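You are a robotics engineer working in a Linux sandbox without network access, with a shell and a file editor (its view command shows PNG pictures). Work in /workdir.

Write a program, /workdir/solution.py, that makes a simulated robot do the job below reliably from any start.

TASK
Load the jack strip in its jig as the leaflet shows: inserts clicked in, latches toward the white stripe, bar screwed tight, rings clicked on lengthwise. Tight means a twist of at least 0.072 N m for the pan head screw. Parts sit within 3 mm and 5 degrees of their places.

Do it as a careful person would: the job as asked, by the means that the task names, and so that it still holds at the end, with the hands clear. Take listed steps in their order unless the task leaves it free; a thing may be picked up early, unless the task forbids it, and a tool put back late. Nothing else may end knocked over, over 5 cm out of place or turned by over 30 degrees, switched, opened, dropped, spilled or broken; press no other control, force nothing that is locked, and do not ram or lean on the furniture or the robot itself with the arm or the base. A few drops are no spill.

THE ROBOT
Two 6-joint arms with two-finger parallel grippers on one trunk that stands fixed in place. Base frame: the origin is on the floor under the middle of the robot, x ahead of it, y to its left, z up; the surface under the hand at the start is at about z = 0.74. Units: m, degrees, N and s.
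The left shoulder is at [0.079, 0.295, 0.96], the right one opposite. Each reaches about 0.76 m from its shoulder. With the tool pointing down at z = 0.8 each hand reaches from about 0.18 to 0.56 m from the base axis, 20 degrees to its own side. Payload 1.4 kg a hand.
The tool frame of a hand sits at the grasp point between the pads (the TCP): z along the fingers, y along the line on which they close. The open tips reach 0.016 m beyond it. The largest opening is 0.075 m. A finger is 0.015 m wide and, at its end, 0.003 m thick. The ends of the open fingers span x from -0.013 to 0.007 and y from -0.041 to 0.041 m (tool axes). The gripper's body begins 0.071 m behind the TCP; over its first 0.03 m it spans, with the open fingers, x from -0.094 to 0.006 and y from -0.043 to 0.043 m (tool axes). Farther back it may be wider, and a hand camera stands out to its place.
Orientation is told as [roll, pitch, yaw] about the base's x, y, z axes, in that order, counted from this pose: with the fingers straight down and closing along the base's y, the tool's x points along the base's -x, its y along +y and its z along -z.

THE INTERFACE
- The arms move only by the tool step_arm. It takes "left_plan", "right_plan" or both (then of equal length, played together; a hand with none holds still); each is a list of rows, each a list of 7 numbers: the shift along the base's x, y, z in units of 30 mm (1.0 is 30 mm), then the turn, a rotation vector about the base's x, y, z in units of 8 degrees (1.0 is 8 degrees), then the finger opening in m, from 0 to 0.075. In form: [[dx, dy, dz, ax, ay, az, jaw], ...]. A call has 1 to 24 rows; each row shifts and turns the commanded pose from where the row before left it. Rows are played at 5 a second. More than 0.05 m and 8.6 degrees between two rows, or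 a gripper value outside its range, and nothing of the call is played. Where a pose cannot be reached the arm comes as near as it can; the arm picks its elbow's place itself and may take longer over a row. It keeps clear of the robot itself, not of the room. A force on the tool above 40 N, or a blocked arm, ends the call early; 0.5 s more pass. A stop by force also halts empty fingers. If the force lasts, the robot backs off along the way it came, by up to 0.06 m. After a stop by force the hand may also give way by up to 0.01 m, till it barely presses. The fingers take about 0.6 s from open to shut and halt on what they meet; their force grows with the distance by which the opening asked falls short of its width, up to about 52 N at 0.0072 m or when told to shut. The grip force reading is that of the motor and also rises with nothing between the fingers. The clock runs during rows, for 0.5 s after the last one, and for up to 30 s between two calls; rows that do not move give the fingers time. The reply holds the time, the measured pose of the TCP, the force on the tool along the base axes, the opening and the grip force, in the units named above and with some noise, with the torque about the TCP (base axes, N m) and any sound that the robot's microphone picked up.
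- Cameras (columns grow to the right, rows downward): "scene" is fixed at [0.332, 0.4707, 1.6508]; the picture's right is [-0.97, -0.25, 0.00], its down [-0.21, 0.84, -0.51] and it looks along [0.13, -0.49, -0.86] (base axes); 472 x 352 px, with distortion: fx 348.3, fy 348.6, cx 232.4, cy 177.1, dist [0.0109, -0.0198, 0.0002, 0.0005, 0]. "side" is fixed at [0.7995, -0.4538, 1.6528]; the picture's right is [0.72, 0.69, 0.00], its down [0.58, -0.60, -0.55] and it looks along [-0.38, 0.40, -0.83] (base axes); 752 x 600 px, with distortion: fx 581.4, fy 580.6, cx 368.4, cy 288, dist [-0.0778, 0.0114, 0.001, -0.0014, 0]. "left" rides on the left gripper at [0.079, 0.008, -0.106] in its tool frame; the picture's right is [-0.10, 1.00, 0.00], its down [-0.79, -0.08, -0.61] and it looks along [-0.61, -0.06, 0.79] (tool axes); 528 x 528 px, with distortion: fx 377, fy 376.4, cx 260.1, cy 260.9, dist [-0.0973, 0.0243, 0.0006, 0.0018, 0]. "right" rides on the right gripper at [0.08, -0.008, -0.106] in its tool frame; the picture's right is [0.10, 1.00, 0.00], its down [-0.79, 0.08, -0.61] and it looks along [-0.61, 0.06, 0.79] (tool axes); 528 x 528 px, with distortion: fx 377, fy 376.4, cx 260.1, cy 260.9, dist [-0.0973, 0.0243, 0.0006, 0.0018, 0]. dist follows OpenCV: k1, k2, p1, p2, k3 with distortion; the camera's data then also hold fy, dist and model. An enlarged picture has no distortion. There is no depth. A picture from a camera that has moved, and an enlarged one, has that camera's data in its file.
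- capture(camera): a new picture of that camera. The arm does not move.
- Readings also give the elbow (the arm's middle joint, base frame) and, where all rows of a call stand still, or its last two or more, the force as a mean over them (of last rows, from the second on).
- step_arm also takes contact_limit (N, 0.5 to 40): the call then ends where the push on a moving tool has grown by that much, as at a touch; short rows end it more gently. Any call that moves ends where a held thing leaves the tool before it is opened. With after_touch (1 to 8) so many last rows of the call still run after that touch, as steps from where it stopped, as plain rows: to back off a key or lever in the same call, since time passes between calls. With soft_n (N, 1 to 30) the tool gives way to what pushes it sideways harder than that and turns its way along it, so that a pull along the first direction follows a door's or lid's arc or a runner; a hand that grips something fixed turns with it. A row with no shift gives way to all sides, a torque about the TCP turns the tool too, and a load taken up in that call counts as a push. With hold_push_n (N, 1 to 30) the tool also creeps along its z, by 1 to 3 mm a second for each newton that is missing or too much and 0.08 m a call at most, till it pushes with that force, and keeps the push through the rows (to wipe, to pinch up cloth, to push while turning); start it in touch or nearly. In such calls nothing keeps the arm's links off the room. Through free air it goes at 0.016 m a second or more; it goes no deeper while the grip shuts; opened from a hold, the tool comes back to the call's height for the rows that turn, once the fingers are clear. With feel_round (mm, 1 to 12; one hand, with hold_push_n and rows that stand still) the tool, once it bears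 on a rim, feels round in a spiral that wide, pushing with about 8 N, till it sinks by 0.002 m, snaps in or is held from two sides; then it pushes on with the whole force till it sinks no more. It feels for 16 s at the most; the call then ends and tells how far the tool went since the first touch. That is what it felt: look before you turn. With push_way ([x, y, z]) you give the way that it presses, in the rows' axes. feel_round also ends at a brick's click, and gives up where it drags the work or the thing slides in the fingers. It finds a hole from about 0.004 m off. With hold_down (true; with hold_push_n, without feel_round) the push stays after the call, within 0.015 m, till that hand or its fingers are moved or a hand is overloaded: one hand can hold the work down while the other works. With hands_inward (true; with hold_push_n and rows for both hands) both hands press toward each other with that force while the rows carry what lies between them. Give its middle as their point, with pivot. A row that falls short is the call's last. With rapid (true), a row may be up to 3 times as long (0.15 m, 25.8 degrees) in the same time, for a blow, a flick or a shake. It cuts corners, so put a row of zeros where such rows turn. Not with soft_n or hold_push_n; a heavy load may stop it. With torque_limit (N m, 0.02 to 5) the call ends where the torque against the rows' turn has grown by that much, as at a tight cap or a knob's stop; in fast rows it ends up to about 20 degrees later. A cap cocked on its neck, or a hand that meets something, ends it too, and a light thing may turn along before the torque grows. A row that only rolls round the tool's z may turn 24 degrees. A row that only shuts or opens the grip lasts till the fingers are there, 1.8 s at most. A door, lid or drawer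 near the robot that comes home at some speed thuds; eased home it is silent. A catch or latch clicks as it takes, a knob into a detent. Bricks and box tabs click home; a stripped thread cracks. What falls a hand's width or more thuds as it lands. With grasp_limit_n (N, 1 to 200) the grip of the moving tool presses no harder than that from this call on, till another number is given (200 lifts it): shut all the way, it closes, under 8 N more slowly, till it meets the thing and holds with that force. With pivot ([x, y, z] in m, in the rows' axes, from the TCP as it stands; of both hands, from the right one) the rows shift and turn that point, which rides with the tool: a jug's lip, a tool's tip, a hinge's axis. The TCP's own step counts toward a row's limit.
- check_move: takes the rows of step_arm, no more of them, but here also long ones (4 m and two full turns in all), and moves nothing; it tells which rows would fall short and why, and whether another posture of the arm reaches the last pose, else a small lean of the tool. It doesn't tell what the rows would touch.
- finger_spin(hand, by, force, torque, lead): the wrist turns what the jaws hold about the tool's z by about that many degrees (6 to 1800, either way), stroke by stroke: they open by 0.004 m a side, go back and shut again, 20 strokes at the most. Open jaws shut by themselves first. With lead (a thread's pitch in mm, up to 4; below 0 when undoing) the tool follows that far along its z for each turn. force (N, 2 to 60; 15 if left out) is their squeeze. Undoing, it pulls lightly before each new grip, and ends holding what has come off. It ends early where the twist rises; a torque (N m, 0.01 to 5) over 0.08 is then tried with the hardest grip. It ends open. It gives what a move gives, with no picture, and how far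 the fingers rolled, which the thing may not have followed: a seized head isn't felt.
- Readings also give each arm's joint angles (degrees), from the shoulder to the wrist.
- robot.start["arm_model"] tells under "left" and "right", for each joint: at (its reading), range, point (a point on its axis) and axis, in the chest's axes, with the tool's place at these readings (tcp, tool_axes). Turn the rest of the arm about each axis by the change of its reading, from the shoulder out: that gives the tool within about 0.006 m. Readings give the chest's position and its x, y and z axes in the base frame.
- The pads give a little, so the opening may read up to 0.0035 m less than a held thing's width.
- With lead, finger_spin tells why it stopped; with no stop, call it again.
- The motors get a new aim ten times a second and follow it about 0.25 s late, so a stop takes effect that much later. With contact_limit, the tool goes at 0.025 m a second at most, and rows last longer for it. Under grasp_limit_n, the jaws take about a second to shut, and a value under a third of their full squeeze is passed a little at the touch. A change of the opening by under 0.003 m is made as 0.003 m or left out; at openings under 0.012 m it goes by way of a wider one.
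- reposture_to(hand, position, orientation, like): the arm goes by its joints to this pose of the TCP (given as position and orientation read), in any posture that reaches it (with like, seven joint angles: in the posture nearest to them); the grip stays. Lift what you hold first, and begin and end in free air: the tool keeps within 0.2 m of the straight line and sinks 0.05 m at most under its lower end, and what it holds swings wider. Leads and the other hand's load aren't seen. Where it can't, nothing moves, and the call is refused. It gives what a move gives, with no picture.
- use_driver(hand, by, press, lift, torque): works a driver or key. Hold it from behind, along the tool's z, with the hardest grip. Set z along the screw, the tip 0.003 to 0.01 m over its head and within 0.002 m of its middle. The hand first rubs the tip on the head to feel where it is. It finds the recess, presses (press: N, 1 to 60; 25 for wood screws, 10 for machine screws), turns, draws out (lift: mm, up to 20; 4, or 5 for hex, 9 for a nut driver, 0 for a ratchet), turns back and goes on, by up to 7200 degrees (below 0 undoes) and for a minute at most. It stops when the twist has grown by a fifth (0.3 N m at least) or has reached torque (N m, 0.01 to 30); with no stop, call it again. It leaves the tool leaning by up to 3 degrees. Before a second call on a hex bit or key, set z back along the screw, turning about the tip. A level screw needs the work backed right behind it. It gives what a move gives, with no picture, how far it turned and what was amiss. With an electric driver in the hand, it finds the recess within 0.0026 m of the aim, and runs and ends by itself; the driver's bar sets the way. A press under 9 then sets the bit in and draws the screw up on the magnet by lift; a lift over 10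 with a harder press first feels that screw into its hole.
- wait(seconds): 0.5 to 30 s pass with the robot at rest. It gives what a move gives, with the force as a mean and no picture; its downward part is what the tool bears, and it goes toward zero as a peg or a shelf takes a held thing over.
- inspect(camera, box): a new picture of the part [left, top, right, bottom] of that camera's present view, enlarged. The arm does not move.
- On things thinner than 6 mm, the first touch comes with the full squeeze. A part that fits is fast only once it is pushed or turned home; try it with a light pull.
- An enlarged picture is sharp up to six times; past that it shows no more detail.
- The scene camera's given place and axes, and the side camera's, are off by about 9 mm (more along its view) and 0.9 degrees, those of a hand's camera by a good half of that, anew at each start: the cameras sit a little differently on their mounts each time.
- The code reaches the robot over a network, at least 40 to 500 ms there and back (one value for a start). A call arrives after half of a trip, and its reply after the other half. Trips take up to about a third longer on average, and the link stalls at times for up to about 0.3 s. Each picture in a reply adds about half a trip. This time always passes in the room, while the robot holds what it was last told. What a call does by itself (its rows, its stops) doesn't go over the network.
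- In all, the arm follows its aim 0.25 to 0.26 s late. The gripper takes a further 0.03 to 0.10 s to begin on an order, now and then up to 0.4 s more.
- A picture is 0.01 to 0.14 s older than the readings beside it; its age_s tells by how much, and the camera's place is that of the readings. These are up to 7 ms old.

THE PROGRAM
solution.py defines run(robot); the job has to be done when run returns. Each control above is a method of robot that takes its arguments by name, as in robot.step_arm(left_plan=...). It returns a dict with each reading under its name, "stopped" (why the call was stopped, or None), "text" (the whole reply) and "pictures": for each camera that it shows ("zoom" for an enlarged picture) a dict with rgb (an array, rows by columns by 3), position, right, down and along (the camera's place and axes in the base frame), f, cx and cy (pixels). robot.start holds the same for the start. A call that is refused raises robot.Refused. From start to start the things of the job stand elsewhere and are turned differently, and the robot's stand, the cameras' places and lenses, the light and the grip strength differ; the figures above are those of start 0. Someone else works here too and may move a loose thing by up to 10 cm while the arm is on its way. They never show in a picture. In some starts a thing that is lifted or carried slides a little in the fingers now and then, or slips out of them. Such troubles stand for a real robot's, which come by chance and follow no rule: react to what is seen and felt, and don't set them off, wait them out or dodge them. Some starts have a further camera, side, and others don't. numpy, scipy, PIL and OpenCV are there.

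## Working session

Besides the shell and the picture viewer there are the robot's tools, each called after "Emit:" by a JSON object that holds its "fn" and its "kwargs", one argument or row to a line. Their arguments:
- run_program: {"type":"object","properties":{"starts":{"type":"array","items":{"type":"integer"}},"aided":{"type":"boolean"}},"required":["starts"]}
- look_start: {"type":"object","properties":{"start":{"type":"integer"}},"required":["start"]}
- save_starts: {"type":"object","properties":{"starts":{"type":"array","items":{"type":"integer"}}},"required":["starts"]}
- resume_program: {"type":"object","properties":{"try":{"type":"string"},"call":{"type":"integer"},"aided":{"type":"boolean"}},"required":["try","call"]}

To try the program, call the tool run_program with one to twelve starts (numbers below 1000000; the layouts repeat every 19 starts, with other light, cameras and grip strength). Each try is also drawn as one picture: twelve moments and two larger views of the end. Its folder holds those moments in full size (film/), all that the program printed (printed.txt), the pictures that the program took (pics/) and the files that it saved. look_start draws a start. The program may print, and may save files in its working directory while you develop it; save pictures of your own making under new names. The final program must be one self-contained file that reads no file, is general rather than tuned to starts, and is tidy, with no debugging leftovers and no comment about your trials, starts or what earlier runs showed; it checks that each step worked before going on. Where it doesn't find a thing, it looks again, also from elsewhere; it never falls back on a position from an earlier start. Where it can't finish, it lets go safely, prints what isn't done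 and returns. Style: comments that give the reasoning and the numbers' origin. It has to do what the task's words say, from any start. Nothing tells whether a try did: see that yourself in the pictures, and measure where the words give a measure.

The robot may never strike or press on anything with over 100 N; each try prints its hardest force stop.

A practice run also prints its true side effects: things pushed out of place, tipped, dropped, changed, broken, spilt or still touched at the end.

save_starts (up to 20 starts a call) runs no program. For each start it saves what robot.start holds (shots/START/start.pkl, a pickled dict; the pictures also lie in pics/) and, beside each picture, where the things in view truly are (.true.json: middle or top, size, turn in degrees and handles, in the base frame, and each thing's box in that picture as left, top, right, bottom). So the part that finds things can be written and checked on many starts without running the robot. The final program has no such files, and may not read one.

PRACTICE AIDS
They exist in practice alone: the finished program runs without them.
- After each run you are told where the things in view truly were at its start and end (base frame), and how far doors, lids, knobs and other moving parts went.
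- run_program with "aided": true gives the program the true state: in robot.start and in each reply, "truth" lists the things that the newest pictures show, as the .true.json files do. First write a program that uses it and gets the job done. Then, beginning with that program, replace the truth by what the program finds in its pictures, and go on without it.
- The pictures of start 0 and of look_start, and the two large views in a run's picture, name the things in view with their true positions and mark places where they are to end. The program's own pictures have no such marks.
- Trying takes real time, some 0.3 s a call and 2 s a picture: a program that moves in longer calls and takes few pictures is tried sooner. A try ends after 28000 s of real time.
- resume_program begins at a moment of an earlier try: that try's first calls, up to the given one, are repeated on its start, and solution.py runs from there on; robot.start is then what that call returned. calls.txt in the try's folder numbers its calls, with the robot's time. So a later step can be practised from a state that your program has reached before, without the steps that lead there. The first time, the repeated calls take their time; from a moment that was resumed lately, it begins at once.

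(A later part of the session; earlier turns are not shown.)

```bash
cd /workdir && cat src/60_ground.py src/70_bench.py
```

```text
# ---------------------------------------------------------------------------
# Room to move: a map of how high things stand
# ---------------------------------------------------------------------------

class Thing:
    def __init__(self, kind, frame):
        self.kind, self.shape, self.frame = kind, SHAPES[kind], frame
        self.base = None      # the strip or holder that it sits in
        self.sure = 0.0       # evidence that an insert's latch is on the side that its frame says
        self.done = False

    def __iter__(self):
        return iter((self.shape, self.frame))

    @property
    def middle(self):
        return carry(self.frame, (self.shape.points.min(0) + self.shape.points.max(0)) / 2)


class Ground:
    """The height of what stands on the bench, in cells of a millimetre."""

    CORNER, CELLS = np.array([-0.35, -0.6]), (650, 1200)

    def __init__(self, things, clutter=None):
        self.heights = np.full(self.CELLS, TABLE, np.float32)
        if clutter is not None:
            self.heights[clutter] += 32 * MM   # as thick as a screwdriver's handle
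        pieces = [carry(frame, piece.points) for shape, frame in things for piece in shape.pieces]
        known = np.full(self.CELLS, TABLE, np.float32)
        for corners in sorted(pieces, key=lambda corners: corners[:, 2].max()):
            cv2.fillConvexPoly(known, cv2.convexHull(np.stack(self.cells(corners)[::-1], -1)), corners[:, 2].max())
        self.heights = np.maximum(self.heights, known)
        self.widened = {}

    @classmethod
    def cells(cls, points):
        cells = np.clip(((points[..., :2] - cls.CORNER) / MM).round(), 0, np.array(cls.CELLS) - 1).astype(np.int32)
        return cells[..., 0], cells[..., 1]

    def within(self, margin):
        """The greatest height within margin millimetres of each cell."""
        if margin not in self.widened:
            disc = cv2.getStructuringElement(cv2.MORPH_ELLIPSE, (2 * margin + 1,) * 2)
            self.widened[margin] = cv2.dilate(self.heights, disc)
        return self.widened[margin]

    def room(self, frames, points, margins):
        """For each margin (mm) and frame: how far the points, carried by it, stay above what is near."""
        rooms = []
        for batch in np.array_split(np.asarray(frames, np.float32), len(frames) // 200 + 1):
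            carried = points.astype(np.float32) @ np.swapaxes(batch[:, :3, :3], 1, 2) + batch[:, None, :3, 3]
            cells = self.cells(carried)
            rooms.append([(carried[..., 2] - self.within(margin)[cells]).min(1) for margin in margins])
        return np.hstack(rooms)

    def roomiest(self, spots):
        """Of some spots, those farthest from anything first."""
        free = cv2.distanceTransform((self.heights < TABLE + MM).astype(np.uint8), cv2.DIST_L2, 3)
        return spots[np.argsort(-np.minimum(free[self.cells(spots)], 80), kind="stable")]


def hand_cloud(arm, *openings):
    """Points on the fingers at these openings, on the gripper's body and on the camera."""
    points = [Shape([Piece(block((-94, 6), (-45, 45), (-101, -50)), "black")]).cloud(12 * MM),
              carry(arm.mount, block((-15, 15), (-15, 15), (-25, 5)) * MM)]
    for opening in openings:
        pieces, half = finger_pieces(opening + 1.5 * MM, "black"), opening / MM / 2
        pads = [Piece(block((-8, 7), (s * half, s * (half + 3)), (8, PAD)), "black") for s in (-1, 1)]
        points += [Shape(pads + pieces[:2]).cloud(2.5 * MM), Shape(pieces[2:]).cloud(7 * MM)]
    points = np.vstack(points)
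    return points[np.unique((points / MM).round(), axis=0, return_index=True)[1]]


def facing(yaw, tilt):
    """The tool's frame at orientation [0, tilt, yaw]. A tilt below 0 lowers the camera."""
    return spin(Z, yaw) @ spin(Y, tilt) @ pose(FINGERS_DOWN)


# ---------------------------------------------------------------------------
# The bench: getting about, calibrating and finding things
# ---------------------------------------------------------------------------

GOOD = 0.42     # right fits score 0.5 to 0.75, wrong ones up to 0.35


def convincing(fit, thing):
    """A shiny screw mirrors what is round it, which wipes out part of its outline."""
    return fit.score > (0.33 if thing.kind == "screw" else GOOD)


def on_table(mm, degrees):
    """How loose a thing at rest is: it may be shifted and turned, but its height and tilt are known."""
    return spread((mm, mm, 2), (0.5, 0.5, degrees))


def resting(kind):
    """The frames in which a thing can rest with its middle over the origin, the usual one first."""
    turns = [np.eye(4), spin(X, 90), spin(X, -90), spin(Y, 90), spin(Y, -90), spin(X, 180)]
    turns = {"bar": [np.eye(4), spin(Y, 90), spin(Y, 180)], "holder": turns[:1], "ring": turns[1::2],
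             "screw": [spin(X, 79), spin(X, 180)]}.get(kind, turns)   # a screw lies on its head's rim and its tip
    frames = []
    for frame in turns:
        corners = carry(frame, SHAPES[kind].points)
        middle = (corners.min(0) + corners.max(0)) / 2
        frames.append(shift(-middle[0], -middle[1], TABLE - corners[:, 2].min()) @ frame)
    return frames


class Bench:
    def __init__(self, robot):
        self.arms = [Arm(robot, side) for side in ("left", "right")]
        self.strip = Thing("strip", np.eye(4))
        self.things = [self.strip]
        self.clutter = None       # cells of the ground that hold something unknown, or were never seen
        self.table_colour = {}
        self.busy = None          # the arm that is over the bench; the other one waits at its side
        self.held, self.hold = None, None    # the thing in the busy hand, and its frame in the tool's

    def others(self, *things):
        return [thing for thing in self.things if thing not in things]

    def ground(self, *without):
        return Ground(self.others(self.held, *without), self.clutter)

    # --- getting about

    def park(self, arm):
        self.travel(arm, arm.stand @ shift(0.22, 0.45 * arm.outward, 0.95) @ facing(30 * arm.outward, 0))
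        self.busy = None

    def travel(self, arm, goal, jaw=None):
        """Up, across by the joints (a straight line could leave the arm's reach), and down to a frame."""
        if self.busy not in (None, arm):
            self.park(self.busy)
        self.busy = arm
        arm.anchor()
        points, ground = hand_cloud(arm, arm.opening, arm.opening if jaw is None else jaw), self.ground()
        if self.held:
            points = np.vstack([points, carry(self.hold, self.held.shape.cloud(5 * MM))])
        ends = np.array([arm.aim, goal])
        for height in ends[:, 2, 3].min() + np.arange(0, 0.2, 0.01):
            tops = ends.copy()
            tops[:, 2, 3] = np.maximum(ends[:, 2, 3], height)
            first, second = arm.postures(tops)[0]
            count = int(np.degrees(np.abs(second - first).max()) / 5) + 2
            eased = (1 - np.cos(np.linspace(0, np.pi, count + 1)))[:, None] / 2
            way = arm.placed(np.linspace(first, second, 4 * count))
            if ground.room(way, points, [10]).min() > 10 * MM:
                break
        log('travel', arm.side, 'height', height * 1e3)  #DEV
        if not arm.play(np.vstack([first + eased * (second - first), arm.postures([goal])[0]]), jaw=jaw, rest=1):
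            raise Trouble(f"the {arm.side} arm was stopped on its way")

    def vantage(self, arm, point, distance, yaw=None):
        """Goes where the camera sees a point from above, in the half of its view that the fingers leave free."""
        choices = list(itertools.product(range(-120, 121, 15), range(-40, 11, 10)))
        sight = carry(arm.mount, distance * unit(np.array([0, -0.33, 1])))
        frames = [shift(*point) @ pose(arm.stand[:3, :3]) @ facing(*choice) @ shift(*-sight) for choice in choices]
        slack = arm.postures(frames)[1]
        yaws, tilts = np.transpose(choices)
        costs = abs(tilts) + (0.1 * abs(yaws) if yaw is None else abs(yaws - yaw)) + 1000 * (slack < 6)
        if costs.min() > 1000:
            return False
        self.travel(arm, frames[costs.argmin()])
        return True

    # --- calibrating

    def calibrate(self):
        for arm in self.arms:
            self.park(arm)
        for arm in self.arms:
            self.find_fingers(arm)
            self.find_strip(arm)
            # Turning the hand far both ways tells the wrist's errors from the camera's.
            for yaw, along, distance in ((-90, 0.02, 0.22), (-40, 0.0, 0.3), (30, 0.09, 0.22), (100, 0.06, 0.24)):
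                point = along * arm.outward * Y
                if self.vantage(arm, point, distance, yaw * arm.outward):
                    self.sight_strip(arm, arm.look(point, 0.24), [np.eye(4)])
            if len(arm.sightings) < 3:
                raise Trouble(f"the {arm.side} camera can't make out the strip")

    def find_fingers(self, arm):
        """The fingers show how the camera sits on the hand. They stand out best against bare table."""
        for x, y in ((0.3, 0.5), (0.3, 0.1), (0.45, 0.55)):
            self.travel(arm, arm.stand @ shift(x, y * arm.outward, 0.88) @ facing(0, 10), jaw=WIDE_OPEN)
            picture, tool = arm.look(arm.tool[:3, 3], 0.16, past_fingers=False), arm.tool
            guesses = [shift(*depth * MM * unit(tool[:3, 3] - picture.eye)) @ tool for depth in (-12, -6, 0, 6, 12)]
            fit = best_fit(picture, SHAPES["fingers"], guesses, 60, spread(6, 0.4))
            noted('fingers', picture, 'fingers', fit.frame, fit.score)  #DEV
            if fit.score > GOOD:
                return arm.learn_fingers(picture, fit)
        raise Trouble(f"the {arm.side} camera can't make out its fingers")

    def find_strip(self, arm):
        """The jig is the one big wooden thing on the bench."""
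        for x, y in ((0.5, 0.0), (0.38, 0.0), (0.6, 0.0), (0.5, 0.2), (0.5, -0.1)):
            if not self.vantage(arm, carry(arm.stand, (x, y * arm.outward, TABLE_IN_BASE)), 0.38, 0):
                continue
            picture = arm.look()
            self.table_colour[arm] = np.median(picture.rgb[~silhouette(picture, picture.blinds, 10)], axis=0)
            wood = paint_masks(picture, self.table_colour[arm])["wood"]
            for middle, length, _, heading in blobs(picture, wood, -15 * MM):
                guesses = [shift(*middle[:2]) @ spin(Z, heading + side) for side in (90, -90)]
                if length > 200 and self.sight_strip(arm, arm.look(middle, 0.32), guesses):
                    return
        raise Trouble("the strip is nowhere to be seen")

    def sight_strip(self, arm, picture, guesses):
        shape, loose = self.strip.shape, spread(20, 5)
        fit = best_fit(picture, shape, guesses, 40, loose)
        # A fit that is off by one port or by half a turn still looks fair, so those rivals get their chance.
        rivals = [fit.frame @ spin(Z, yaw) @ shift(y=ports * PITCH * MM)
                  for yaw in ((0,) if arm.sightings else (0, 180)) for ports in (-1, 0, 1)]
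        fit = max((Fit(picture, shape, rival, loose, reaches=(12, 6, 3)) for rival in rivals), key=lambda fit: fit.score)
        noted('sight', picture, 'strip', fit.frame, fit.score)  #DEV
        if fit.score > 0.5:
            arm.learn_strip(picture, fit)
        return fit.score > 0.5

    # --- finding things

    def survey(self, enough=lambda: False):
        """Sweeps the bench from the front and then from the sides, till enough is found."""
        views = []
        stations = [(x, 0.24, 0) for x in (0.32, 0.47, 0.62)] + [(0.47, 0.06, 90), (0.5, 0.4, 90), (0.5, 0.24, -90)]
        for arm in sorted(self.arms, key=lambda arm: arm is not self.busy):
            for x, y, yaw in stations:
                if self.vantage(arm, carry(arm.stand, (x, y * arm.outward, TABLE_IN_BASE)), 0.36, yaw * arm.outward):
                    views.append(self.scan(arm))
                    if enough():
                        return
        self.map_clutter(views)

    def scan(self, arm):
        """Looks closer at each patch of colour in view that no known thing accounts for."""
        picture = arm.look()
        masks = paint_masks(picture, self.table_colour[arm])
        log('scan p%d' % picture.number)  #DEV
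        # kind, paint, and the shortest and longest patch (mm) that it can make
        wanted = [(colour, colour, 15, 60) for colour in ("blue", "red", "green", "yellow")]
        wanted += [("holder", "wood", 70, 130), ("bar", "steel", 150, 280), ("white", "white", 14, 45)]
        for kind, paint, shortest, longest in wanted:
            fresh = masks[paint] & ~silhouette(picture, self.things + picture.blinds, 3)
            for middle, length, _, heading in blobs(picture, fresh, TABLE + 10 * MM):
                missing = sum(thing.kind == kind for thing in self.things) < COUNTS[kind]
                near = np.linalg.norm(middle - picture.eye) < 0.5 and 0.22 < carry(inverse(arm.stand), middle)[0] < 0.76
                if missing and near and shortest < length < longest:
                    self.identify(arm, kind, middle, length, heading)
        return picture, masks["table"]

    def identify(self, arm, kind, middle, length, heading):
        size = np.ptp(SHAPES[kind].points, axis=0).max()
        picture = arm.look(middle, size + 0.07)
        if kind in ("bar", "holder"):   # the patch may be cut short at either end
            spare = (LENGTHS[kind] - length) / 2 * MM
            places = [spin(Z, heading + 90) @ shift(y=side * spare) for side in (-1, 0, 1)]
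        else:
            places = [spin(Z, yaw) for yaw in range(0, 360, 15)]
        for rests in (resting(kind)[:1], resting(kind)[1:]):
            guesses = [shift(*middle[:2]) @ place @ rest for rest in rests for place in places]
            thing = guesses and self.adopt(arm, picture, kind, guesses, 12 * MM)
            if thing:
                return self.read_holder(arm, picture, thing) if kind == "holder" else None

    def read_holder(self, arm, picture, holder):
        """A holder has two holes, 50 mm apart. Rings sit flat on it, screws stand 5.5 mm deep."""
        for hole in (holder.frame @ shift(y=y * MM) for y in (-25, 25)):
            rings = [hole @ spin(Z, yaw) @ shift(z=-RING_PEG * MM) for yaw in (0, 90)]
            thing = (self.adopt(arm, picture, "ring", rings, 4 * MM)
                     or self.adopt(arm, picture, "screw", [hole @ shift(z=-5.5 * MM)], 4 * MM))
            if thing:
                thing.base = holder

    def adopt(self, arm, picture, kind, guesses, reach):
        """Adds a thing to those known if it fits the picture near one of the guesses, in shape and colour."""
        thing = Thing(kind, guesses[0])
        fit = best_fit(picture, thing.shape, guesses, picture.span(thing.middle, reach), on_table(4, 15), self.things)
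        thing.frame = fit.frame
        shown = silhouette(picture, [thing], 0)
        whole = shown.sum()
        if kind not in ("ring", "screw"):
            shown &= ~silhouette(picture, self.things, 0)
        shown &= ~silhouette(picture, picture.blinds, 0)
        painted = (paint_masks(picture, self.table_colour[arm])[PAINTS[thing.shape.pieces[0].paint]] & shown).sum()
        noted('adopt', picture, kind, fit.frame, fit.score, self.things, share=painted / (whole + 1))  #DEV
        if convincing(fit, thing) and painted > 0.35 * whole:
            self.things.append(thing)
            self.check_latch(picture, thing)
            return thing

    def check_latch(self, picture, thing):
        """An insert's two ends differ only by the latch and two cut corners: weigh those edges."""
        if thing.kind not in INSERT_TOPS:
            return
        totals = []
        for frame in (thing.frame, thing.frame @ spin(Z, 180)):
            outline = Outline(picture, thing.shape, frame, self.others(thing), spacing=3)
            offsets, evidence = outline.profiles(picture, 4)
            support = (evidence * np.exp(-0.5 * (offsets / 1.5) ** 2)).max(1)
            totals.append((support - np.where(outline.border, 0.25, 0.08)).sum() / len(support) * 100)
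        thing.sure += totals[0] - totals[1]
        noted('latch', picture, thing.kind, thing.frame, totals[0] - totals[1], self.others(thing))  #DEV
        if thing.sure < 0:
            thing.frame, thing.sure = thing.frame @ spin(Z, 180), -thing.sure

    def map_clutter(self, views):
        """A spot is free if, from anywhere, the table or a known thing shows behind a point 12 mm above it."""
        cells = np.moveaxis(np.indices(Ground.CELLS), 0, -1)[::2, ::2] * MM + Ground.CORNER
        points = np.dstack([cells, np.full(cells.shape[:2], TABLE + 12 * MM)])
        free = np.zeros(cells.shape[:2], bool)
        for picture, table in views:
            clear = (table | silhouette(picture, self.things, 5)) & ~silhouette(picture, picture.blinds, 5)
            pixels = picture.pixels(points)
            inside = picture.holds(pixels)
            free[inside] |= clear[tuple(pixels[inside].round().astype(int).T[::-1])]
        clutter = cv2.morphologyEx((~free).astype(np.uint8), cv2.MORPH_OPEN, np.ones((3, 3)))
        self.clutter = np.kron(clutter, np.ones((2, 2))) > 0
        cv2.imwrite('ground.png', ((self.ground().heights[::-1, ::-1] - TABLE) * 4000 + 30).clip(0, 255).astype(np.uint8))  #DEV
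```

```bash
cd /workdir && cat src/80_plans.py src/85_hands.py
```

```text
# ---------------------------------------------------------------------------
# Planning: which hand takes a thing, how, and where it sets it down
# ---------------------------------------------------------------------------

LIFT = 50 * MM   # a hand has to be able to rise this far from where it grips or lets go
REGRIP = 8.0     # what setting a thing down on its way costs, in the units of Grips.costs


def grip_sites(kind):
    """A point of the thing, the hand's yaws, the width there, the point's x and z in the tool's frame, a cost."""
    if kind == "bar":
        return [((0, y, 7), (90,), 16.1, (0, 12), abs(y) / 5) for y in (-25, 0, 25)]
    if kind == "ring":
        return [((0, 0, 30), (0,), 12, (0, 10), 0), ((0, 0, 22), (90,), 30, (0, 12), 4)]
    if kind == "screw":   # the jaws spit out a head that is less than 3 mm inside the pads' edges
        places = ((0, 10), 0), ((2.5, 11.2), 1), ((-3, 11.2), 1), ((0, 12), 4), ((3.3, 12.4), 7), ((-4, 12.4), 7)
        return [((0, 0, SCREW_SHANK + 2), (0,), 9, place, cost) for place, cost in places]
    if kind == "white":
        return [((0, 0, 28.5), (0, 90, 180, -90), 9.4, (0, 12), 1),
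                ((0, 0, 15), (90, -90), 21, (0, 12), 0), ((0, 0, 15), (0, 180), 16.4, (0, 12), 0)]
    top = INSERT_TOPS[kind]
    return [((0, 0, top - 5), (90, -90), 21, (0, 12), 0), ((0, 0, top - 8), (0, 180), 16.4, (0, 12), 0)]


class Grips:
    """All the ways in which a hand can hold one kind of thing."""

    def __init__(self, kind):
        ways = [(shift(*np.multiply(point, MM)) @ facing(yaw, tilt) @ shift(-x * MM, 0, -z * MM), width * MM, cost)
                for point, yaws, width, (x, z), cost in grip_sites(kind) for yaw in yaws for tilt in range(-180, 180, 5)]
        self.frames, self.widths, self.dislikes = map(np.array, zip(*ways))
        self.alike = np.array([spin(Z, yaw) for yaw in range(0, 360, {"bar": 180, "ring": 180, "screw": 15}.get(kind, 360))])

    def only(self, frame, width):
        """The one grip in which the thing is held now."""
        grips = copy.copy(self)
        grips.frames, grips.widths, grips.dislikes = frame[None], np.array([width]), np.zeros(1)
        return grips

    def costs(self, arm, ground, frames, spare):
        """For each frame of the thing and each grip: the cost, and the tool's frame. The jaws open spare a side."""
        tools = np.array(frames)[:, None, None] @ self.alike @ self.frames[:, None]
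        lean = np.degrees(np.arccos(np.clip(-tools[..., 2, 2], -1, 1)))
        costs = np.where((lean < 62) & (abs(tools[..., 2, 1]) < 0.35), (lean / 30) ** 2, np.inf)
        costs += 30 * abs(tools[..., 2, 1])
        for rise in (0, LIFT):
            open_ = np.isfinite(costs)
            if open_.any():
                slack = arm.postures(shift(z=rise) @ tools[open_])[1]
                costs[open_] += np.where(slack > 1, (np.maximum(12 - slack, 0) / 6) ** 2, np.inf)
        for width in np.unique(self.widths):
            open_ = np.isfinite(costs) & (self.widths == width)[:, None]
            if open_.any():
                rooms = ground.room(tools[open_], hand_cloud(arm, width + MM, width + 2 * spare), [0, 2, 5]) / MM
                costs[open_] += np.where(rooms[0] > -4, (2, 0.4, 0.15) @ np.clip(-rooms, 0, 8), np.inf)
        best = costs.argmin(-1)
        return costs.min(-1), np.take_along_axis(tools, best[..., None, None, None], 2)[:, :, 0]


GRIPS = {kind: Grips(kind) for kind in (*INSERT_TOPS, "bar", "ring", "screw")}
ROOMY, SNUG = 6 * MM, 3 * MM   # how far each jaw stands off a thing on the table, and in the strip


class Route:
    """The cheapest way to get a thing to its seat, if need be by way of stops where it is gripped anew."""

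    def __init__(self, arms, ground, kind, seat, stops):
        self.arms, self.ground, self.grips = arms, ground, GRIPS[kind]
        self.seat, self.stops = seat, list(stops)
        seating = [self.grips.costs(arm, ground, [seat], SNUG)[0][0] for arm in arms]
        self.onward = 2 * np.array(seating) + self.grips.dislikes   # by arm and grip; the seat matters most
        if self.stops:
            stopping = np.stack([self.grips.costs(arm, ground, stops, ROOMY)[0] for arm in arms], 1)
            for _ in range(3):
                self.from_stops = (stopping + self.onward).min((1, 2)) + REGRIP
                by_stops = (stopping + self.from_stops[:, None, None]).min(0) + self.grips.dislikes
                self.onward = np.minimum(self.onward, by_stops)

    def taking(self, frame, arms):
        """Cost, arm, tool frame and width of the best grip on the thing where it lies."""
        choices = []
        for arm in arms:
            costs, tools = self.grips.costs(arm, self.ground, [frame], ROOMY)
            costs = costs[0] + self.onward[self.arms.index(arm)]
            choices.append((costs.min(), arm, tools[0, costs.argmin()], self.grips.widths[costs.argmin()]))
        return min(choices, key=lambda choice: choice[0])

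    def leaving(self, arm, hold, width):
        """Where a thing that is held so goes next, and whether that is its seat."""
        grips = self.grips.only(inverse(hold), width)
        costs, tools = grips.costs(arm, self.ground, [self.seat], SNUG)
        choices = [(2 * costs[0, 0], tools[0, 0] @ hold, True)]
        if self.stops:
            costs, tools = grips.costs(arm, self.ground, self.stops, ROOMY)
            costs = costs[:, 0] + np.minimum(self.from_stops, 1000)
            choices.append((costs.min(), tools[costs.argmin(), 0] @ hold, False))
        log('leaving', [c[0] for c in choices])  #DEV
        cost, target, seated = min(choices, key=lambda choice: choice[0])
        if np.isinf(cost):
            raise Trouble("there is no way to set it down")
        return target, seated


# ---------------------------------------------------------------------------
# Handling: picking up, lining up, setting down
# ---------------------------------------------------------------------------

HOVER = 25 * MM   # the hand takes its close looks from this far above


def settled(picture, thing, guess, loose, others):
    """The best of several fits that start along the line on which a picture tells the least."""
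    way = guess[:3, 1] if thing.kind == "bar" else unit(guess[:3, 3] - picture.eye)
    return max((Fit(picture, thing.shape, shift(*step * MM * way) @ guess, loose, others, (12, 6, 3))
                for step in (-4, -2, 0, 2, 4)), key=lambda fit: fit.score)


def leaning(picture, thing, guess, degrees, loose, others):
    """The best fit of a thing that may lean any way by some degrees and be 4 mm off."""
    steps = np.radians(np.linspace(-degrees, degrees, 5))
    guesses = [guess @ pose(turn([about_x, about_y, 0])) for about_x in steps for about_y in steps]
    return best_fit(picture, thing.shape, guesses, picture.span(guess[:3, 3], 4 * MM), loose, others, tries=5)


def lean(frame):
    return angle_between(frame[:3, 2], Z)


class Hands(Bench):
    # --- close looks

    def close_up(self, arm, thing, extra):
        if thing is self.held:
            thing.frame = arm.tool @ self.hold
        return arm.look(thing.middle, np.ptp(thing.shape.points, axis=0).max() + extra)

    def tie(self, arm, thing, base):
        """Ties the arm to a fixed base by a picture of what is round a thing. Returns that picture."""
        picture = self.close_up(arm, thing, 0.06 if base is self.strip else 0.12)
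        others, loose = self.others(base), spread(3, (0.4, 0.4, 0.4 if base is self.strip else 5))
        fit = Fit(picture, base.shape, base.frame, loose, others, (24, 10, 4))
        if fit.score < 0.55:
            wider = best_fit(picture, base.shape, [base.frame], picture.span(thing.middle, 8 * MM), loose, others)
            fit = max(fit, wider, key=lambda fit: fit.score)
        noted('tie', picture, base.kind, fit.frame, fit.score, others, moved=str(gap(fit.frame @ inverse(base.frame) @ thing.frame, thing.frame)[:3] * 1e3))  #DEV
        if fit.score > 0.35:
            error = fit.frame @ inverse(base.frame)
            arm.anchor(error)
            picture.camera = inverse(error) @ picture.camera
            picture.blinds = [(shape, inverse(error) @ frame) for shape, frame in picture.blinds]
            numbered(arm, DEV['pics'][picture.number]['data'], picture)  #DEV
        return picture

    def spot(self, arm, thing):
        """Measures anew a thing that should be near where it is known to be. Tells whether it is."""
        others = self.others(thing)
        # Something larger that the thing sits in tells the distance better than the thing itself.
        picture = self.tie(arm, thing, thing.base) if thing.base else self.close_up(arm, thing, 0.06)
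        if thing.kind == "bar":
            fit = settled(picture, thing, thing.frame, spread((3, 3, 1), (1, 1, 1)), others)
        elif thing.kind == "screw" and thing.base:
            picture = self.close_up(arm, thing, 0.01)
            fit = leaning(picture, thing, thing.frame, 12, spread((0.4, 0.4, 1), (8, 8, 1)), others)
        elif thing.base:
            fit = Fit(picture, thing.shape, thing.frame, spread((1, 1, 2), 3), others, (16, 8, 4))
        else:
            loose = spread(4, (0.7, 0.7, 10))
            fit = best_fit(picture, thing.shape, [thing.frame], picture.span(thing.middle, 15 * MM), loose, others)
            fit = settled(picture, thing, fit.frame, loose, others)
        noted('spot', picture, thing.kind, fit.frame, fit.score, self.others(thing), moved=str(gap(fit.frame, thing.frame) * U))  #DEV
        if convincing(fit, thing):
            thing.frame = fit.frame
            self.check_latch(picture, thing)
        return convincing(fit, thing)

    def spot_bar(self, arm, bar):
        """Only a view of both ends tells where the bar's middle is."""
        heading = np.degrees(np.arctan2(bar.frame[1, 0], bar.frame[0, 0]))
        self.vantage(arm, bar.middle, 0.26, (heading + 90) % 180 - 90)
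        picture = self.close_up(arm, bar, 0.06)
        guesses = [bar.frame @ shift(y=along * MM) for along in (-20, -10, 0, 10, 20)]
        fit = best_fit(picture, bar.shape, guesses, 20, on_table(4, 3), self.others(bar), tries=5)
        noted('bar', picture, 'bar', fit.frame, fit.score, self.others(bar), moved=str(gap(fit.frame, bar.frame) * U))  #DEV
        if convincing(fit, bar):
            bar.frame = fit.frame

    def see_held(self, arm, picture=None):
        """Measures how the thing sits in the fingers: it may have slid or swivelled between the pads."""
        thing, others = self.held, self.others(self.held)
        if picture is None or thing.kind == "screw":
            picture = self.close_up(arm, thing, 0.02)
        tool = picture.camera @ inverse(arm.mount)
        axes = np.kron(np.eye(2), tool[:3, :3])
        loose = axes @ np.diag(spread((2, 0.7, 2), 6 if thing.kind == "screw" else (2, 5, 2)) ** 2) @ axes.T
        fit = settled(picture, thing, tool @ self.hold, loose, others)
        if fit.score < 0.5 and thing.kind != "bar":
            fit = max(fit, leaning(picture, thing, tool @ self.hold, 14, loose, others), key=lambda fit: fit.score)
        noted('held', picture, thing.kind, fit.frame, fit.score, others, moved=str(gap(inverse(tool) @ fit.frame, self.hold) * U), at=str((inverse(tool) @ fit.frame)[:3, 3] * 1e3))  #DEV
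        if convincing(fit, thing):
            hold = inverse(tool) @ fit.frame
            if thing.kind == "screw":   # a turn about its own axis means nothing
                hold = hold @ spin(Z, np.degrees(gap(self.hold, hold)[3:] @ hold[:3, 2]))
            self.hold = hold
        return convincing(fit, thing)

    # --- picking up

    def pick(self, thing, route):
        """Takes a thing and lifts it. Returns the arm and the width at which it holds."""
        for _ in range(4):   # a close look may change the best grip
            cost, arm, tool, width = route.taking(thing.frame, self.arms)
            log('take', thing.kind, cost, arm.side, width * 1e3, Rotation.from_matrix(tool[:3, :3] @ FINGERS_DOWN).as_euler('xyz', degrees=True).round())  #DEV
            if np.isinf(cost):
                raise Trouble("no hand can get a grip on it")
            grip = inverse(thing.frame) @ tool
            if thing.kind == "bar":
                self.spot_bar(arm, thing)
                tool = thing.frame @ grip
            self.travel(arm, shift(z=HOVER) @ tool, jaw=width + 2 * ROOMY)
            if not self.spot(arm, thing):
                self.things.remove(thing)
                raise Trouble("it is no longer where it was seen")
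            tool, planned = thing.frame @ grip, tool
            if np.linalg.norm(gap(tool, planned)[3:]) < 0.3 and arm.postures([tool])[1][0] > 0:
                break
        else:
            raise Trouble("it can't be made out well enough")
        arm.move(shift(z=10 * MM) @ tool, pace=10)
        arm.correct(tool, pace=5)
        # Jaws that shut 1 mm off its middle tip a screw in its hole by 7 degrees.
        arm.settle(tool, (1.5, 0.4, 1.0) if thing.base else (2.0, 2.0, 1.5))
        log('at grip', gap(arm.tool, tool) * U)  #DEV
        self.pinch(arm, width)
        log('gripped', gap(arm.tool, tool) * U)  #DEV
        if not width - 4.5 * MM < arm.opening < width + 2 * MM:   # the pads give by up to 3.5 mm
            self.let_go(arm, ROOMY)
            raise Trouble("the grip missed it")
        thing.base = None
        self.held, self.hold = thing, self.squeezed(inverse(arm.tool) @ thing.frame, inverse(grip))
        arm.move(shift(z=HOVER) @ tool, pace=6)
        self.see_held(arm)
        return arm, width

    @staticmethod
    def pinch(arm, width):
        """Shuts the jaws on a width; on a small round thing more gently, by aiming only 5 mm inside it."""
        arm.grip(width - 5 * MM if width < 10 * MM else 0, rest=3)

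    @staticmethod
    def squeezed(hold, planned):
        """The pads centre a thing and turn it flat between them; the rest of its offset stays."""
        return stepped(planned, gap(hold, planned) * (1, 0, 1, 0, 1, 0))

    # --- putting down

    def line_up(self, arm, goal, within, in_view):
        """Brings the held thing to a frame over the strip, by pictures that show both."""
        for _ in range(6):
            picture = self.tie(arm, self.held, self.strip)
            if in_view:
                self.see_held(arm, picture)
            miss = gap(goal, arm.tool @ self.hold)
            log('line_up miss', miss * U)  #DEV
            if (abs(miss) < within).all():
                return True
            arm.correct(goal @ inverse(self.hold), pace=8)
        return False

    def offer(self, arm, target, depth):
        """Holds the thing just over a place on the strip that it enters depth deep."""
        points = np.vstack([hand_cloud(arm, arm.opening), carry(self.hold, self.held.shape.cloud(3 * MM))])
        # The first look is from where even an error of 7 mm would touch nothing.
        high = max(6 * MM - self.ground().room([target @ inverse(self.hold)], points, [7])[0, 0], depth + 10 * MM)
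        degrees = 2.5 if self.held.kind == "screw" else 0.8
        self.travel(arm, shift(z=high) @ target @ inverse(self.hold))
        self.line_up(arm, shift(z=high) @ target, spread((1.2, 1.2, 3), degrees), True)
        arm.rise(depth + 4 * MM - high, pace=5)
        self.line_up(arm, shift(z=depth + 4 * MM) @ target, spread((0.8, 0.8, 2), degrees), self.held.kind not in INSERT_TOPS)

    def miss(self, arm, target):
        """How far the held thing is from its place on the strip."""
        self.tie(arm, self.held, self.strip)
        log('over', gap(arm.tool @ self.hold, target) * U)  #DEV
        return gap(arm.tool @ self.hold, target)

    def set_down(self, arm, target):
        tool = target @ inverse(self.hold)
        self.travel(arm, shift(z=15 * MM) @ tool)
        arm.correct(shift(z=5 * MM) @ tool, pace=10)
        arm.correct(shift(z=-4 * MM) @ tool, pace=3)   # the soft arm presses with about 1.4 N for each millimetre
        self.let_go(arm, ROOMY)

    def let_go(self, arm, spare):
        """Opens the jaws and lifts them clear."""
        if self.held:
            self.held.frame = arm.tool @ self.hold
        self.held = None
        tool = arm.tool
        arm.grip(arm.opening + MM + 2 * spare, rest=2)
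        arm.correct(shift(z=4 * MM) @ tool, pace=4)
        arm.correct(shift(z=HOVER) @ tool, pace=8)
        arm.reset_aim()
```

```bash
cd /workdir && cat dev/e11.py; echo ------; cat dev/e8.py; echo -----; cat src/40_vision.py
```

```text
def run(robot):
    robot=Recorder(robot)
    try:
        b=Hands(robot);b.calibrate();b.survey();print(len(b.things),len(DEV['calls']))
        def get(kind,seat,depth):
            t=max((t for t in b.things if t.kind==kind and not t.done),key=lambda t:t.frame[1,3]);t.done=True
            R=Route(b.arms,b.ground(t),kind,seat,[]);a,w=b.pick(t,R);T,fin=R.leaving(a,b.hold,w);b.offer(a,T,depth*MM);return t,a,T
        def end(t,a,T):
            t.base=b.strip;t.frame=T;b.spot(a,t);print(t.kind,'end',(gap(t.frame,T)*U).round(1))
        t,a,T=get('bar',shift(z=POCKET_FLOOR*MM),4);a.rise(-12*MM,pace=2);print('bar',b.miss(a,T)*U);b.let_go(a,ROOMY);end(t,a,T)
        for k in(1,-1):
            t,a,T=get('screw',shift(0,k*POST*MM,THREAD*MM),4.7);a.rise(-5*MM,pace=2);b.miss(a,T);a.correct(shift(z=-2*MM)@T@inverse(b.hold),pace=2);h=b.miss(a,T);b.see_held(a);print('screw',h*U)
            b.let_go(a,ROOMY);end(t,a,T)
            a=b.arms[k<0];z=t.frame[2,3]+.0099
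            def at(yaw,z): return shift(0,k*POST*MM,z)@facing(yaw,0)@shift(z=-PAD*MM)
            ok=[y for y in range(30,130,5) if a.postures([at(y*k,z)])[1][0]>3];hi,lo=sorted([ok[0]*k,ok[-1]*k])[::-1];print(hi,lo)
            b.travel(a,at(hi,z+.015),jaw=.017);b.tie(a,t,b.strip);a.correct(at(hi,z+.008));stops=0
            for n in range(52):
                zz=max(z-.003,.0398);a.correct(at(hi,zz),pace=3);a.settle(at(hi,zz),(1.5,1.5,.7));log('stroke',n,gap(a.tool,at(hi,zz))*U)
                b.pinch(a,.009)
                done=not a.play(a.postures([at(y,zz-.0005) for y in np.linspace(hi,lo,14)[1:]])[0],torque_limit=.3);log('turned',gap(a.tool,at(lo,zz))*U);a.grip(.017,rest=2)
                now=lo+np.degrees(gap(a.tool,at(lo,zz))[5])
                a.play(a.postures([at(y,zz+.001) for y in np.linspace(now,hi,10)[1:]])[0])
                b.spot(a,t);z=t.frame[2,3]+.0099;t.frame=shift(0,k*POST*MM,z-.0099);print(round(z*1e3,1),end='!'*done+' ');stops+=done
                if stops>3: break
            a.rise(.03)
        for k in(1,-1):
            t,a,T=get('ring',shift(0,k*RING_HOLE*MM,.0393)@spin(Z,90),7);a.rise(-3*MM,pace=2);a.feel_in(28);print('ring','snap' in a.heard,b.miss(a,T)*U)
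            if 'snap' not in a.heard: a.rise(-.018,pace=2,rest=3);print('snap' in a.heard,a.force);a.rise(.021);print(b.miss(a,T)*U)
            b.let_go(a,ROOMY);end(t,a,T)
    except Trouble as e: print(e)
    finally: robot.save()
------
def run(robot):
    robot=Recorder(robot)
    try:
        b=Hands(robot);b.calibrate();b.survey();print(len(b.things),len(DEV['calls']))
        jobs=[(c,shift(0,PORTS[p]*MM,-NOSE*MM)) for st in INSERT_STEPS for c in st for p in range(10) if LOADING[p]==c]
        for n,(kind,seat) in enumerate(jobs[:6]):
            t=max((t for t in b.things if t.kind==kind and not t.done),key=lambda t:t.frame[1,3]);t.done=True
            for _ in range(3):
                g=b.ground(t)
                spots=g.roomiest(np.array([(x-.505,y,0) for x in(.34,.3,.38) for y in(0,.04,-.04,.08,-.08)]))[:1]
                R=Route(b.arms,g,kind,seat,[shift(*p)@spin(Z,y)@resting(kind)[0] for p in spots for y in range(0,360,30)])
                try: a,w=b.pick(t,R)
                except Trouble as e: print(kind,e);break
                T,fin=R.leaving(a,b.hold,w)
                b.travel(a,shift(z=HOVER)@T@inverse(b.hold))
                if not fin:
                    a.move(shift(z=6*MM)@T@inverse(b.hold),pace=10);a.nudge(shift(z=-3*MM)@T@inverse(b.hold),pace=3);log('down',gap(a.tool@b.hold,T)*U)
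                    b.let_go(a,ROOMY);b.spot(a,t,5*MM);continue
                def see(tag):
                    p=b.close_up_held(a,.05);b.see_strip(a,p);b.see_held(a,p);log(tag,gap(a.tool@b.hold,T)*U);print(kind,tag,(gap(a.tool@b.hold,T)*U).round(1),'click' in a.heard)
                b.line_up(a,shift(z=(NOSE+5)*MM)@T,spread((.7,.7,2),.8))
                if n%2==0:
                    a.move(shift(z=-10*MM)@a.aim,pace=2);see('in');a.move(shift(z=-10*MM)@a.aim,pace=2);see('in2')
                else: a.move(shift(z=-4*MM)@a.aim,pace=2)
                a.move(a.aim,rest=10,hold_push_n=25,feel_round=3,push_way=[0,0,-1]);see('felt')
                log(robot.check_move(**{a.side+'_plan':[[0,0,0,0,0,0,0]]})['text'])
                a.command=a.reading;a.move(a.aim,rest=2)
                b.let_go(a,SNUG)
                p=b.close_up(a,t,.05);b.see_strip(a,p);b.spot(a,t,4*MM);print('  end',(gap(t.frame,seat)*U).round(1))
                r=a.reply;r=robot.reposture_to(hand=a.side,position=r[a.side+'_position'],orientation=r[a.side+'_orientation']);a._note(a.reply);a.command=a.reading;a._note(r);trace(a,0,'reposture')
                break
    finally: robot.save()
-----
# ---------------------------------------------------------------------------
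# Fitting shapes to pictures by their edges
# ---------------------------------------------------------------------------

def tones(rgb):
    """Log brightness and two log colour ratios: differences in them survive a change of light."""
    r, g, b = np.moveaxis(np.log(np.asarray(rgb, np.float32) + 20), -1, 0)   # 20 tames dark grain
    return np.stack([(r + g + b) / 3, r - g, (r + g) / 2 - b], -1).astype(np.float32)


PAINT_TONES = tones(list(COLOURS.values()))


class Picture:
    """A picture without distortion, its camera's frame, and the (shape, frame) of what blocks its view."""

    def __init__(self, data, camera, blinds=()):
        self.rgb, self.f = data["rgb"], data["f"]
        self.centre = np.array([data["cx"], data["cy"]])
        self.size = np.array(self.rgb.shape[1::-1])
        self.tones = tones(cv2.GaussianBlur(self.rgb.astype(np.float32), (0, 0), 0.7))
        self.camera, self.blinds = camera, list(blinds)

    @property
    def eye(self):
        return self.camera[:3, 3]

    def pixels(self, points):
        seen = carry(inverse(self.camera), points)
        return seen[..., :2] / np.maximum(seen[..., 2:], 1e-3) * self.f + self.centre

    def span(self, point, length):
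        """How many pixels a length covers at a point."""
        return length * self.f / np.linalg.norm(point - self.eye)

    def holds(self, pixels):
        return (pixels > 3).all(-1) & (pixels < self.size - 4).all(-1)

    def rays(self, pixels):
        flat = (np.asarray(pixels, float) - self.centre) / self.f
        return unit(np.concatenate([flat, np.ones_like(flat[..., :1])], -1)) @ self.camera[:3, :3].T

    def places(self, pixels, height):
        """Where the rays through pixels cross a level plane."""
        rays = self.rays(pixels)
        return self.eye + rays * (height - self.eye[2]) / np.minimum(rays[..., 2:], -1e-3)

    def sample(self, pixels):
        return cv2.remap(self.tones, pixels.astype(np.float32), None, cv2.INTER_LINEAR,
                         borderMode=cv2.BORDER_REPLICATE)


def cast_all(things, origin, rays):
    """Distance, paint and normal where rays first meet any of the (shape, frame) things."""
    distance, paint, normal = np.full(len(rays), 9.0), np.zeros(len(rays), int), np.zeros((len(rays), 3))
    for shape, frame in things:
        d, p, n = shape.cast(carry(inverse(frame), origin), rays @ frame[:3, :3])
        first = d < distance
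        distance[first], paint[first], normal[first] = d[first], p[first], n[first]
    return distance, paint, normal


class Outline:
    """Points on those edges of a shape that a picture should show, given what else is in view."""

    def __init__(self, picture, shape, frame, others=(), spacing=5.0):
        ends = picture.pixels(carry(frame, shape.edges))
        counts = np.minimum(np.linalg.norm(ends[:, 1] - ends[:, 0], axis=1) / spacing + 0.6, 600).astype(int)
        edge = np.repeat(np.arange(len(counts)), counts)
        share = (np.arange(len(edge)) - (np.cumsum(counts) - counts)[edge] + 0.5) / counts[edge]
        points = shape.edges[edge, 0] + share[:, None] * (shape.edges[edge, 1] - shape.edges[edge, 0])
        seen = carry(frame, points)
        pixels = picture.pixels(seen)
        inside = picture.holds(pixels)
        edge, points, seen, pixels = edge[inside], points[inside], seen[inside], pixels[inside]
        ahead = seen + 1e-4 * unit(shape.edges[edge, 1] - shape.edges[edge, 0]) @ frame[:3, :3].T
        across = unit(picture.pixels(ahead) - pixels)[:, ::-1] * (1, -1)
        # One ray at the point tells whether it is hidden, one to each side what meets there.
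        rays = picture.rays(np.vstack([pixels, pixels - 0.4 * across, pixels + 0.4 * across]))
        distance, paint, normal = cast_all([(shape, frame), *others, *picture.blinds], picture.eye, rays)
        distance, paint, normal = distance.reshape(3, -1), paint.reshape(3, -1), normal.reshape(3, -1, 3)
        border = paint[1] != paint[2]
        crease = (normal[1] * normal[2]).sum(1) < 0.8
        keep = (distance[0] > np.linalg.norm(seen - picture.eye, axis=1) - 0.1 * MM) & (border | crease)
        keep &= (paint != PAINTS.index("unknown")).all(0)
        self.points, self.pixels, self.across = points[keep], pixels[keep], across[keep]
        # A mirroring face may be lighter or darker than its neighbour, but is hardly ever the same.
        self.shiny = (paint[1:, keep] == PAINTS.index("shiny")).any(0)
        self.border = border[keep] | self.shiny
        self.edge = edge[keep]  #DEV
        self.change = unit(PAINT_TONES[paint[2, keep]] - PAINT_TONES[paint[1, keep]])

    def evidence(self, slopes):
        """From 0 to 1: how much colour slopes across the outline (points x places x 3) look like it."""
        strength = np.linalg.norm(slopes, axis=-1)
        agreement = np.einsum("npc,nc->np", slopes, self.change) / (strength + 1e-6)
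        # A crease shows only as the light happens to fall, so it counts less than a change of colour.
        weight = np.where(self.border[:, None], np.clip(0.25 + 1.25 * agreement, 0, 1),
                          0.5 * (slopes[..., 0] / (strength + 1e-6)) ** 2)
        return np.maximum(weight, self.shiny[:, None]) * strength / (strength + 0.12)

    def profiles(self, picture, reach):
        """Offsets in pixels across the outline, and the evidence for an edge at each."""
        offsets = np.arange(-reach - 1, reach + 1.01, 0.5)
        line = self.pixels[:, None] + offsets[:, None] * self.across[:, None]
        along = (self.across[:, ::-1] * (1, -1))[:, None]
        values = sum(picture.sample(line + k * along) for k in (-1.5, 0, 1.5)) / 3
        slopes = values[:, 4:] - values[:, :-4]
        # Only the crest of a slope is an edge: without this a strong edge would be several pixels wide.
        strength = np.linalg.norm(slopes, axis=-1)
        crest = strength / (cv2.dilate(strength, np.ones((1, 7), np.uint8)) + 1e-6)
        return offsets[2:-2], self.evidence(slopes) * crest ** 6


class Fit:
    """The frame near a guess at which a shape's edges lie on those of a picture.

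    loose holds the guess's standard deviations along and about the world's axes, or is their
    covariance. score is the mean evidence on the colour borders, weight the inverse covariance
    that the picture alone gives.
    """

    def __init__(self, picture, shape, guess, loose, others=(), reaches=(10, 4), start=None):
        self.frame = guess if start is None else start
        self.score, self.count, self.weight = 0.0, 0, np.zeros((6, 6))
        for reach in reaches:
            self.outline = Outline(picture, shape, self.frame, others)
            if self.outline.border.sum() < 8:
                self.score = 0.0
                return
            self._settle(picture, guess, np.linalg.inv(loose if loose.ndim == 2 else np.diag(loose ** 2)), reach)

    def _settle(self, picture, guess, prior, reach):
        outline = self.outline
        offsets, evidence = outline.profiles(picture, reach)
        # Each point is drawn to the edges near it; "near" narrows from round to round.
        for width in np.geomspace(reach / 2, 0.7, 12):
            now = ((picture.pixels(carry(self.frame, outline.points)) - outline.pixels) * outline.across).sum(1)
            nearness = np.exp(-0.5 * ((offsets - now[:, None]) / width) ** 2)
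            pull = evidence ** 2 * nearness
            total = pull.sum(1) + 1e-9
            miss = pull @ offsets / total - now
            trust = total / (total + 0.3)
            seen = carry(inverse(picture.camera) @ self.frame, outline.points)
            slope = np.c_[outline.across, -(outline.across * seen[:, :2]).sum(1) / seen[:, 2]]
            slope = slope * (picture.f / seen[:, 2:]) @ picture.camera[:3, :3].T
            jacobian = np.c_[slope, np.cross(outline.points @ self.frame[:3, :3].T, slope)]
            # Neighbouring points err together, so each counts as if it were good to 3 widths only.
            weighted = jacobian.T * trust / (3 * width) ** 2
            self.weight = weighted @ jacobian
            step = np.linalg.solve(self.weight + prior, weighted @ miss + prior @ gap(guess, self.frame))
            self.frame = stepped(self.frame, step)
        self.support = (evidence * np.exp(-0.5 * ((offsets - now[:, None]) / 1.2) ** 2)).max(1)
        self.score = self.support[outline.border].mean()
        self.count = int(outline.border.sum())


def slide(picture, shape, guess, reach, others=()):
    """The guess moved across the line of sight, by up to reach pixels, to where it matches best."""
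    outline = Outline(picture, shape, guess, others, spacing=8.0)
    chosen = np.flatnonzero(outline.border)
    if len(chosen) < 8:
        return guess, 0.0
    chosen = chosen[np.linspace(0, len(chosen) - 1, min(len(chosen), 250)).astype(int)]
    outline.border, outline.shiny, outline.change = outline.border[chosen], outline.shiny[chosen], outline.change[chosen]
    stride = max(1.5, reach / 16)
    steps = np.arange(-(reach // stride), reach // stride + 1) * stride
    moves = np.array(list(itertools.product(steps, steps)))
    soft = cv2.GaussianBlur(picture.tones, (0, 0), 0.5 * stride)
    places = outline.pixels[chosen, None] + moves
    side = stride * outline.across[chosen, None]
    before, after = (cv2.remap(soft, (places + k * side).astype(np.float32), None, cv2.INTER_LINEAR,
                               borderMode=cv2.BORDER_REPLICATE) for k in (-1, 1))
    scores = outline.evidence(after - before).mean(0)
    middle = outline.pixels[chosen].mean(0)
    old, new = picture.rays([middle, middle + moves[scores.argmax()]])
    distance = np.linalg.norm(carry(guess, outline.points[chosen].mean(0)) - picture.eye)
    return shift(*(new - old) * distance) @ guess, scores.max()
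```

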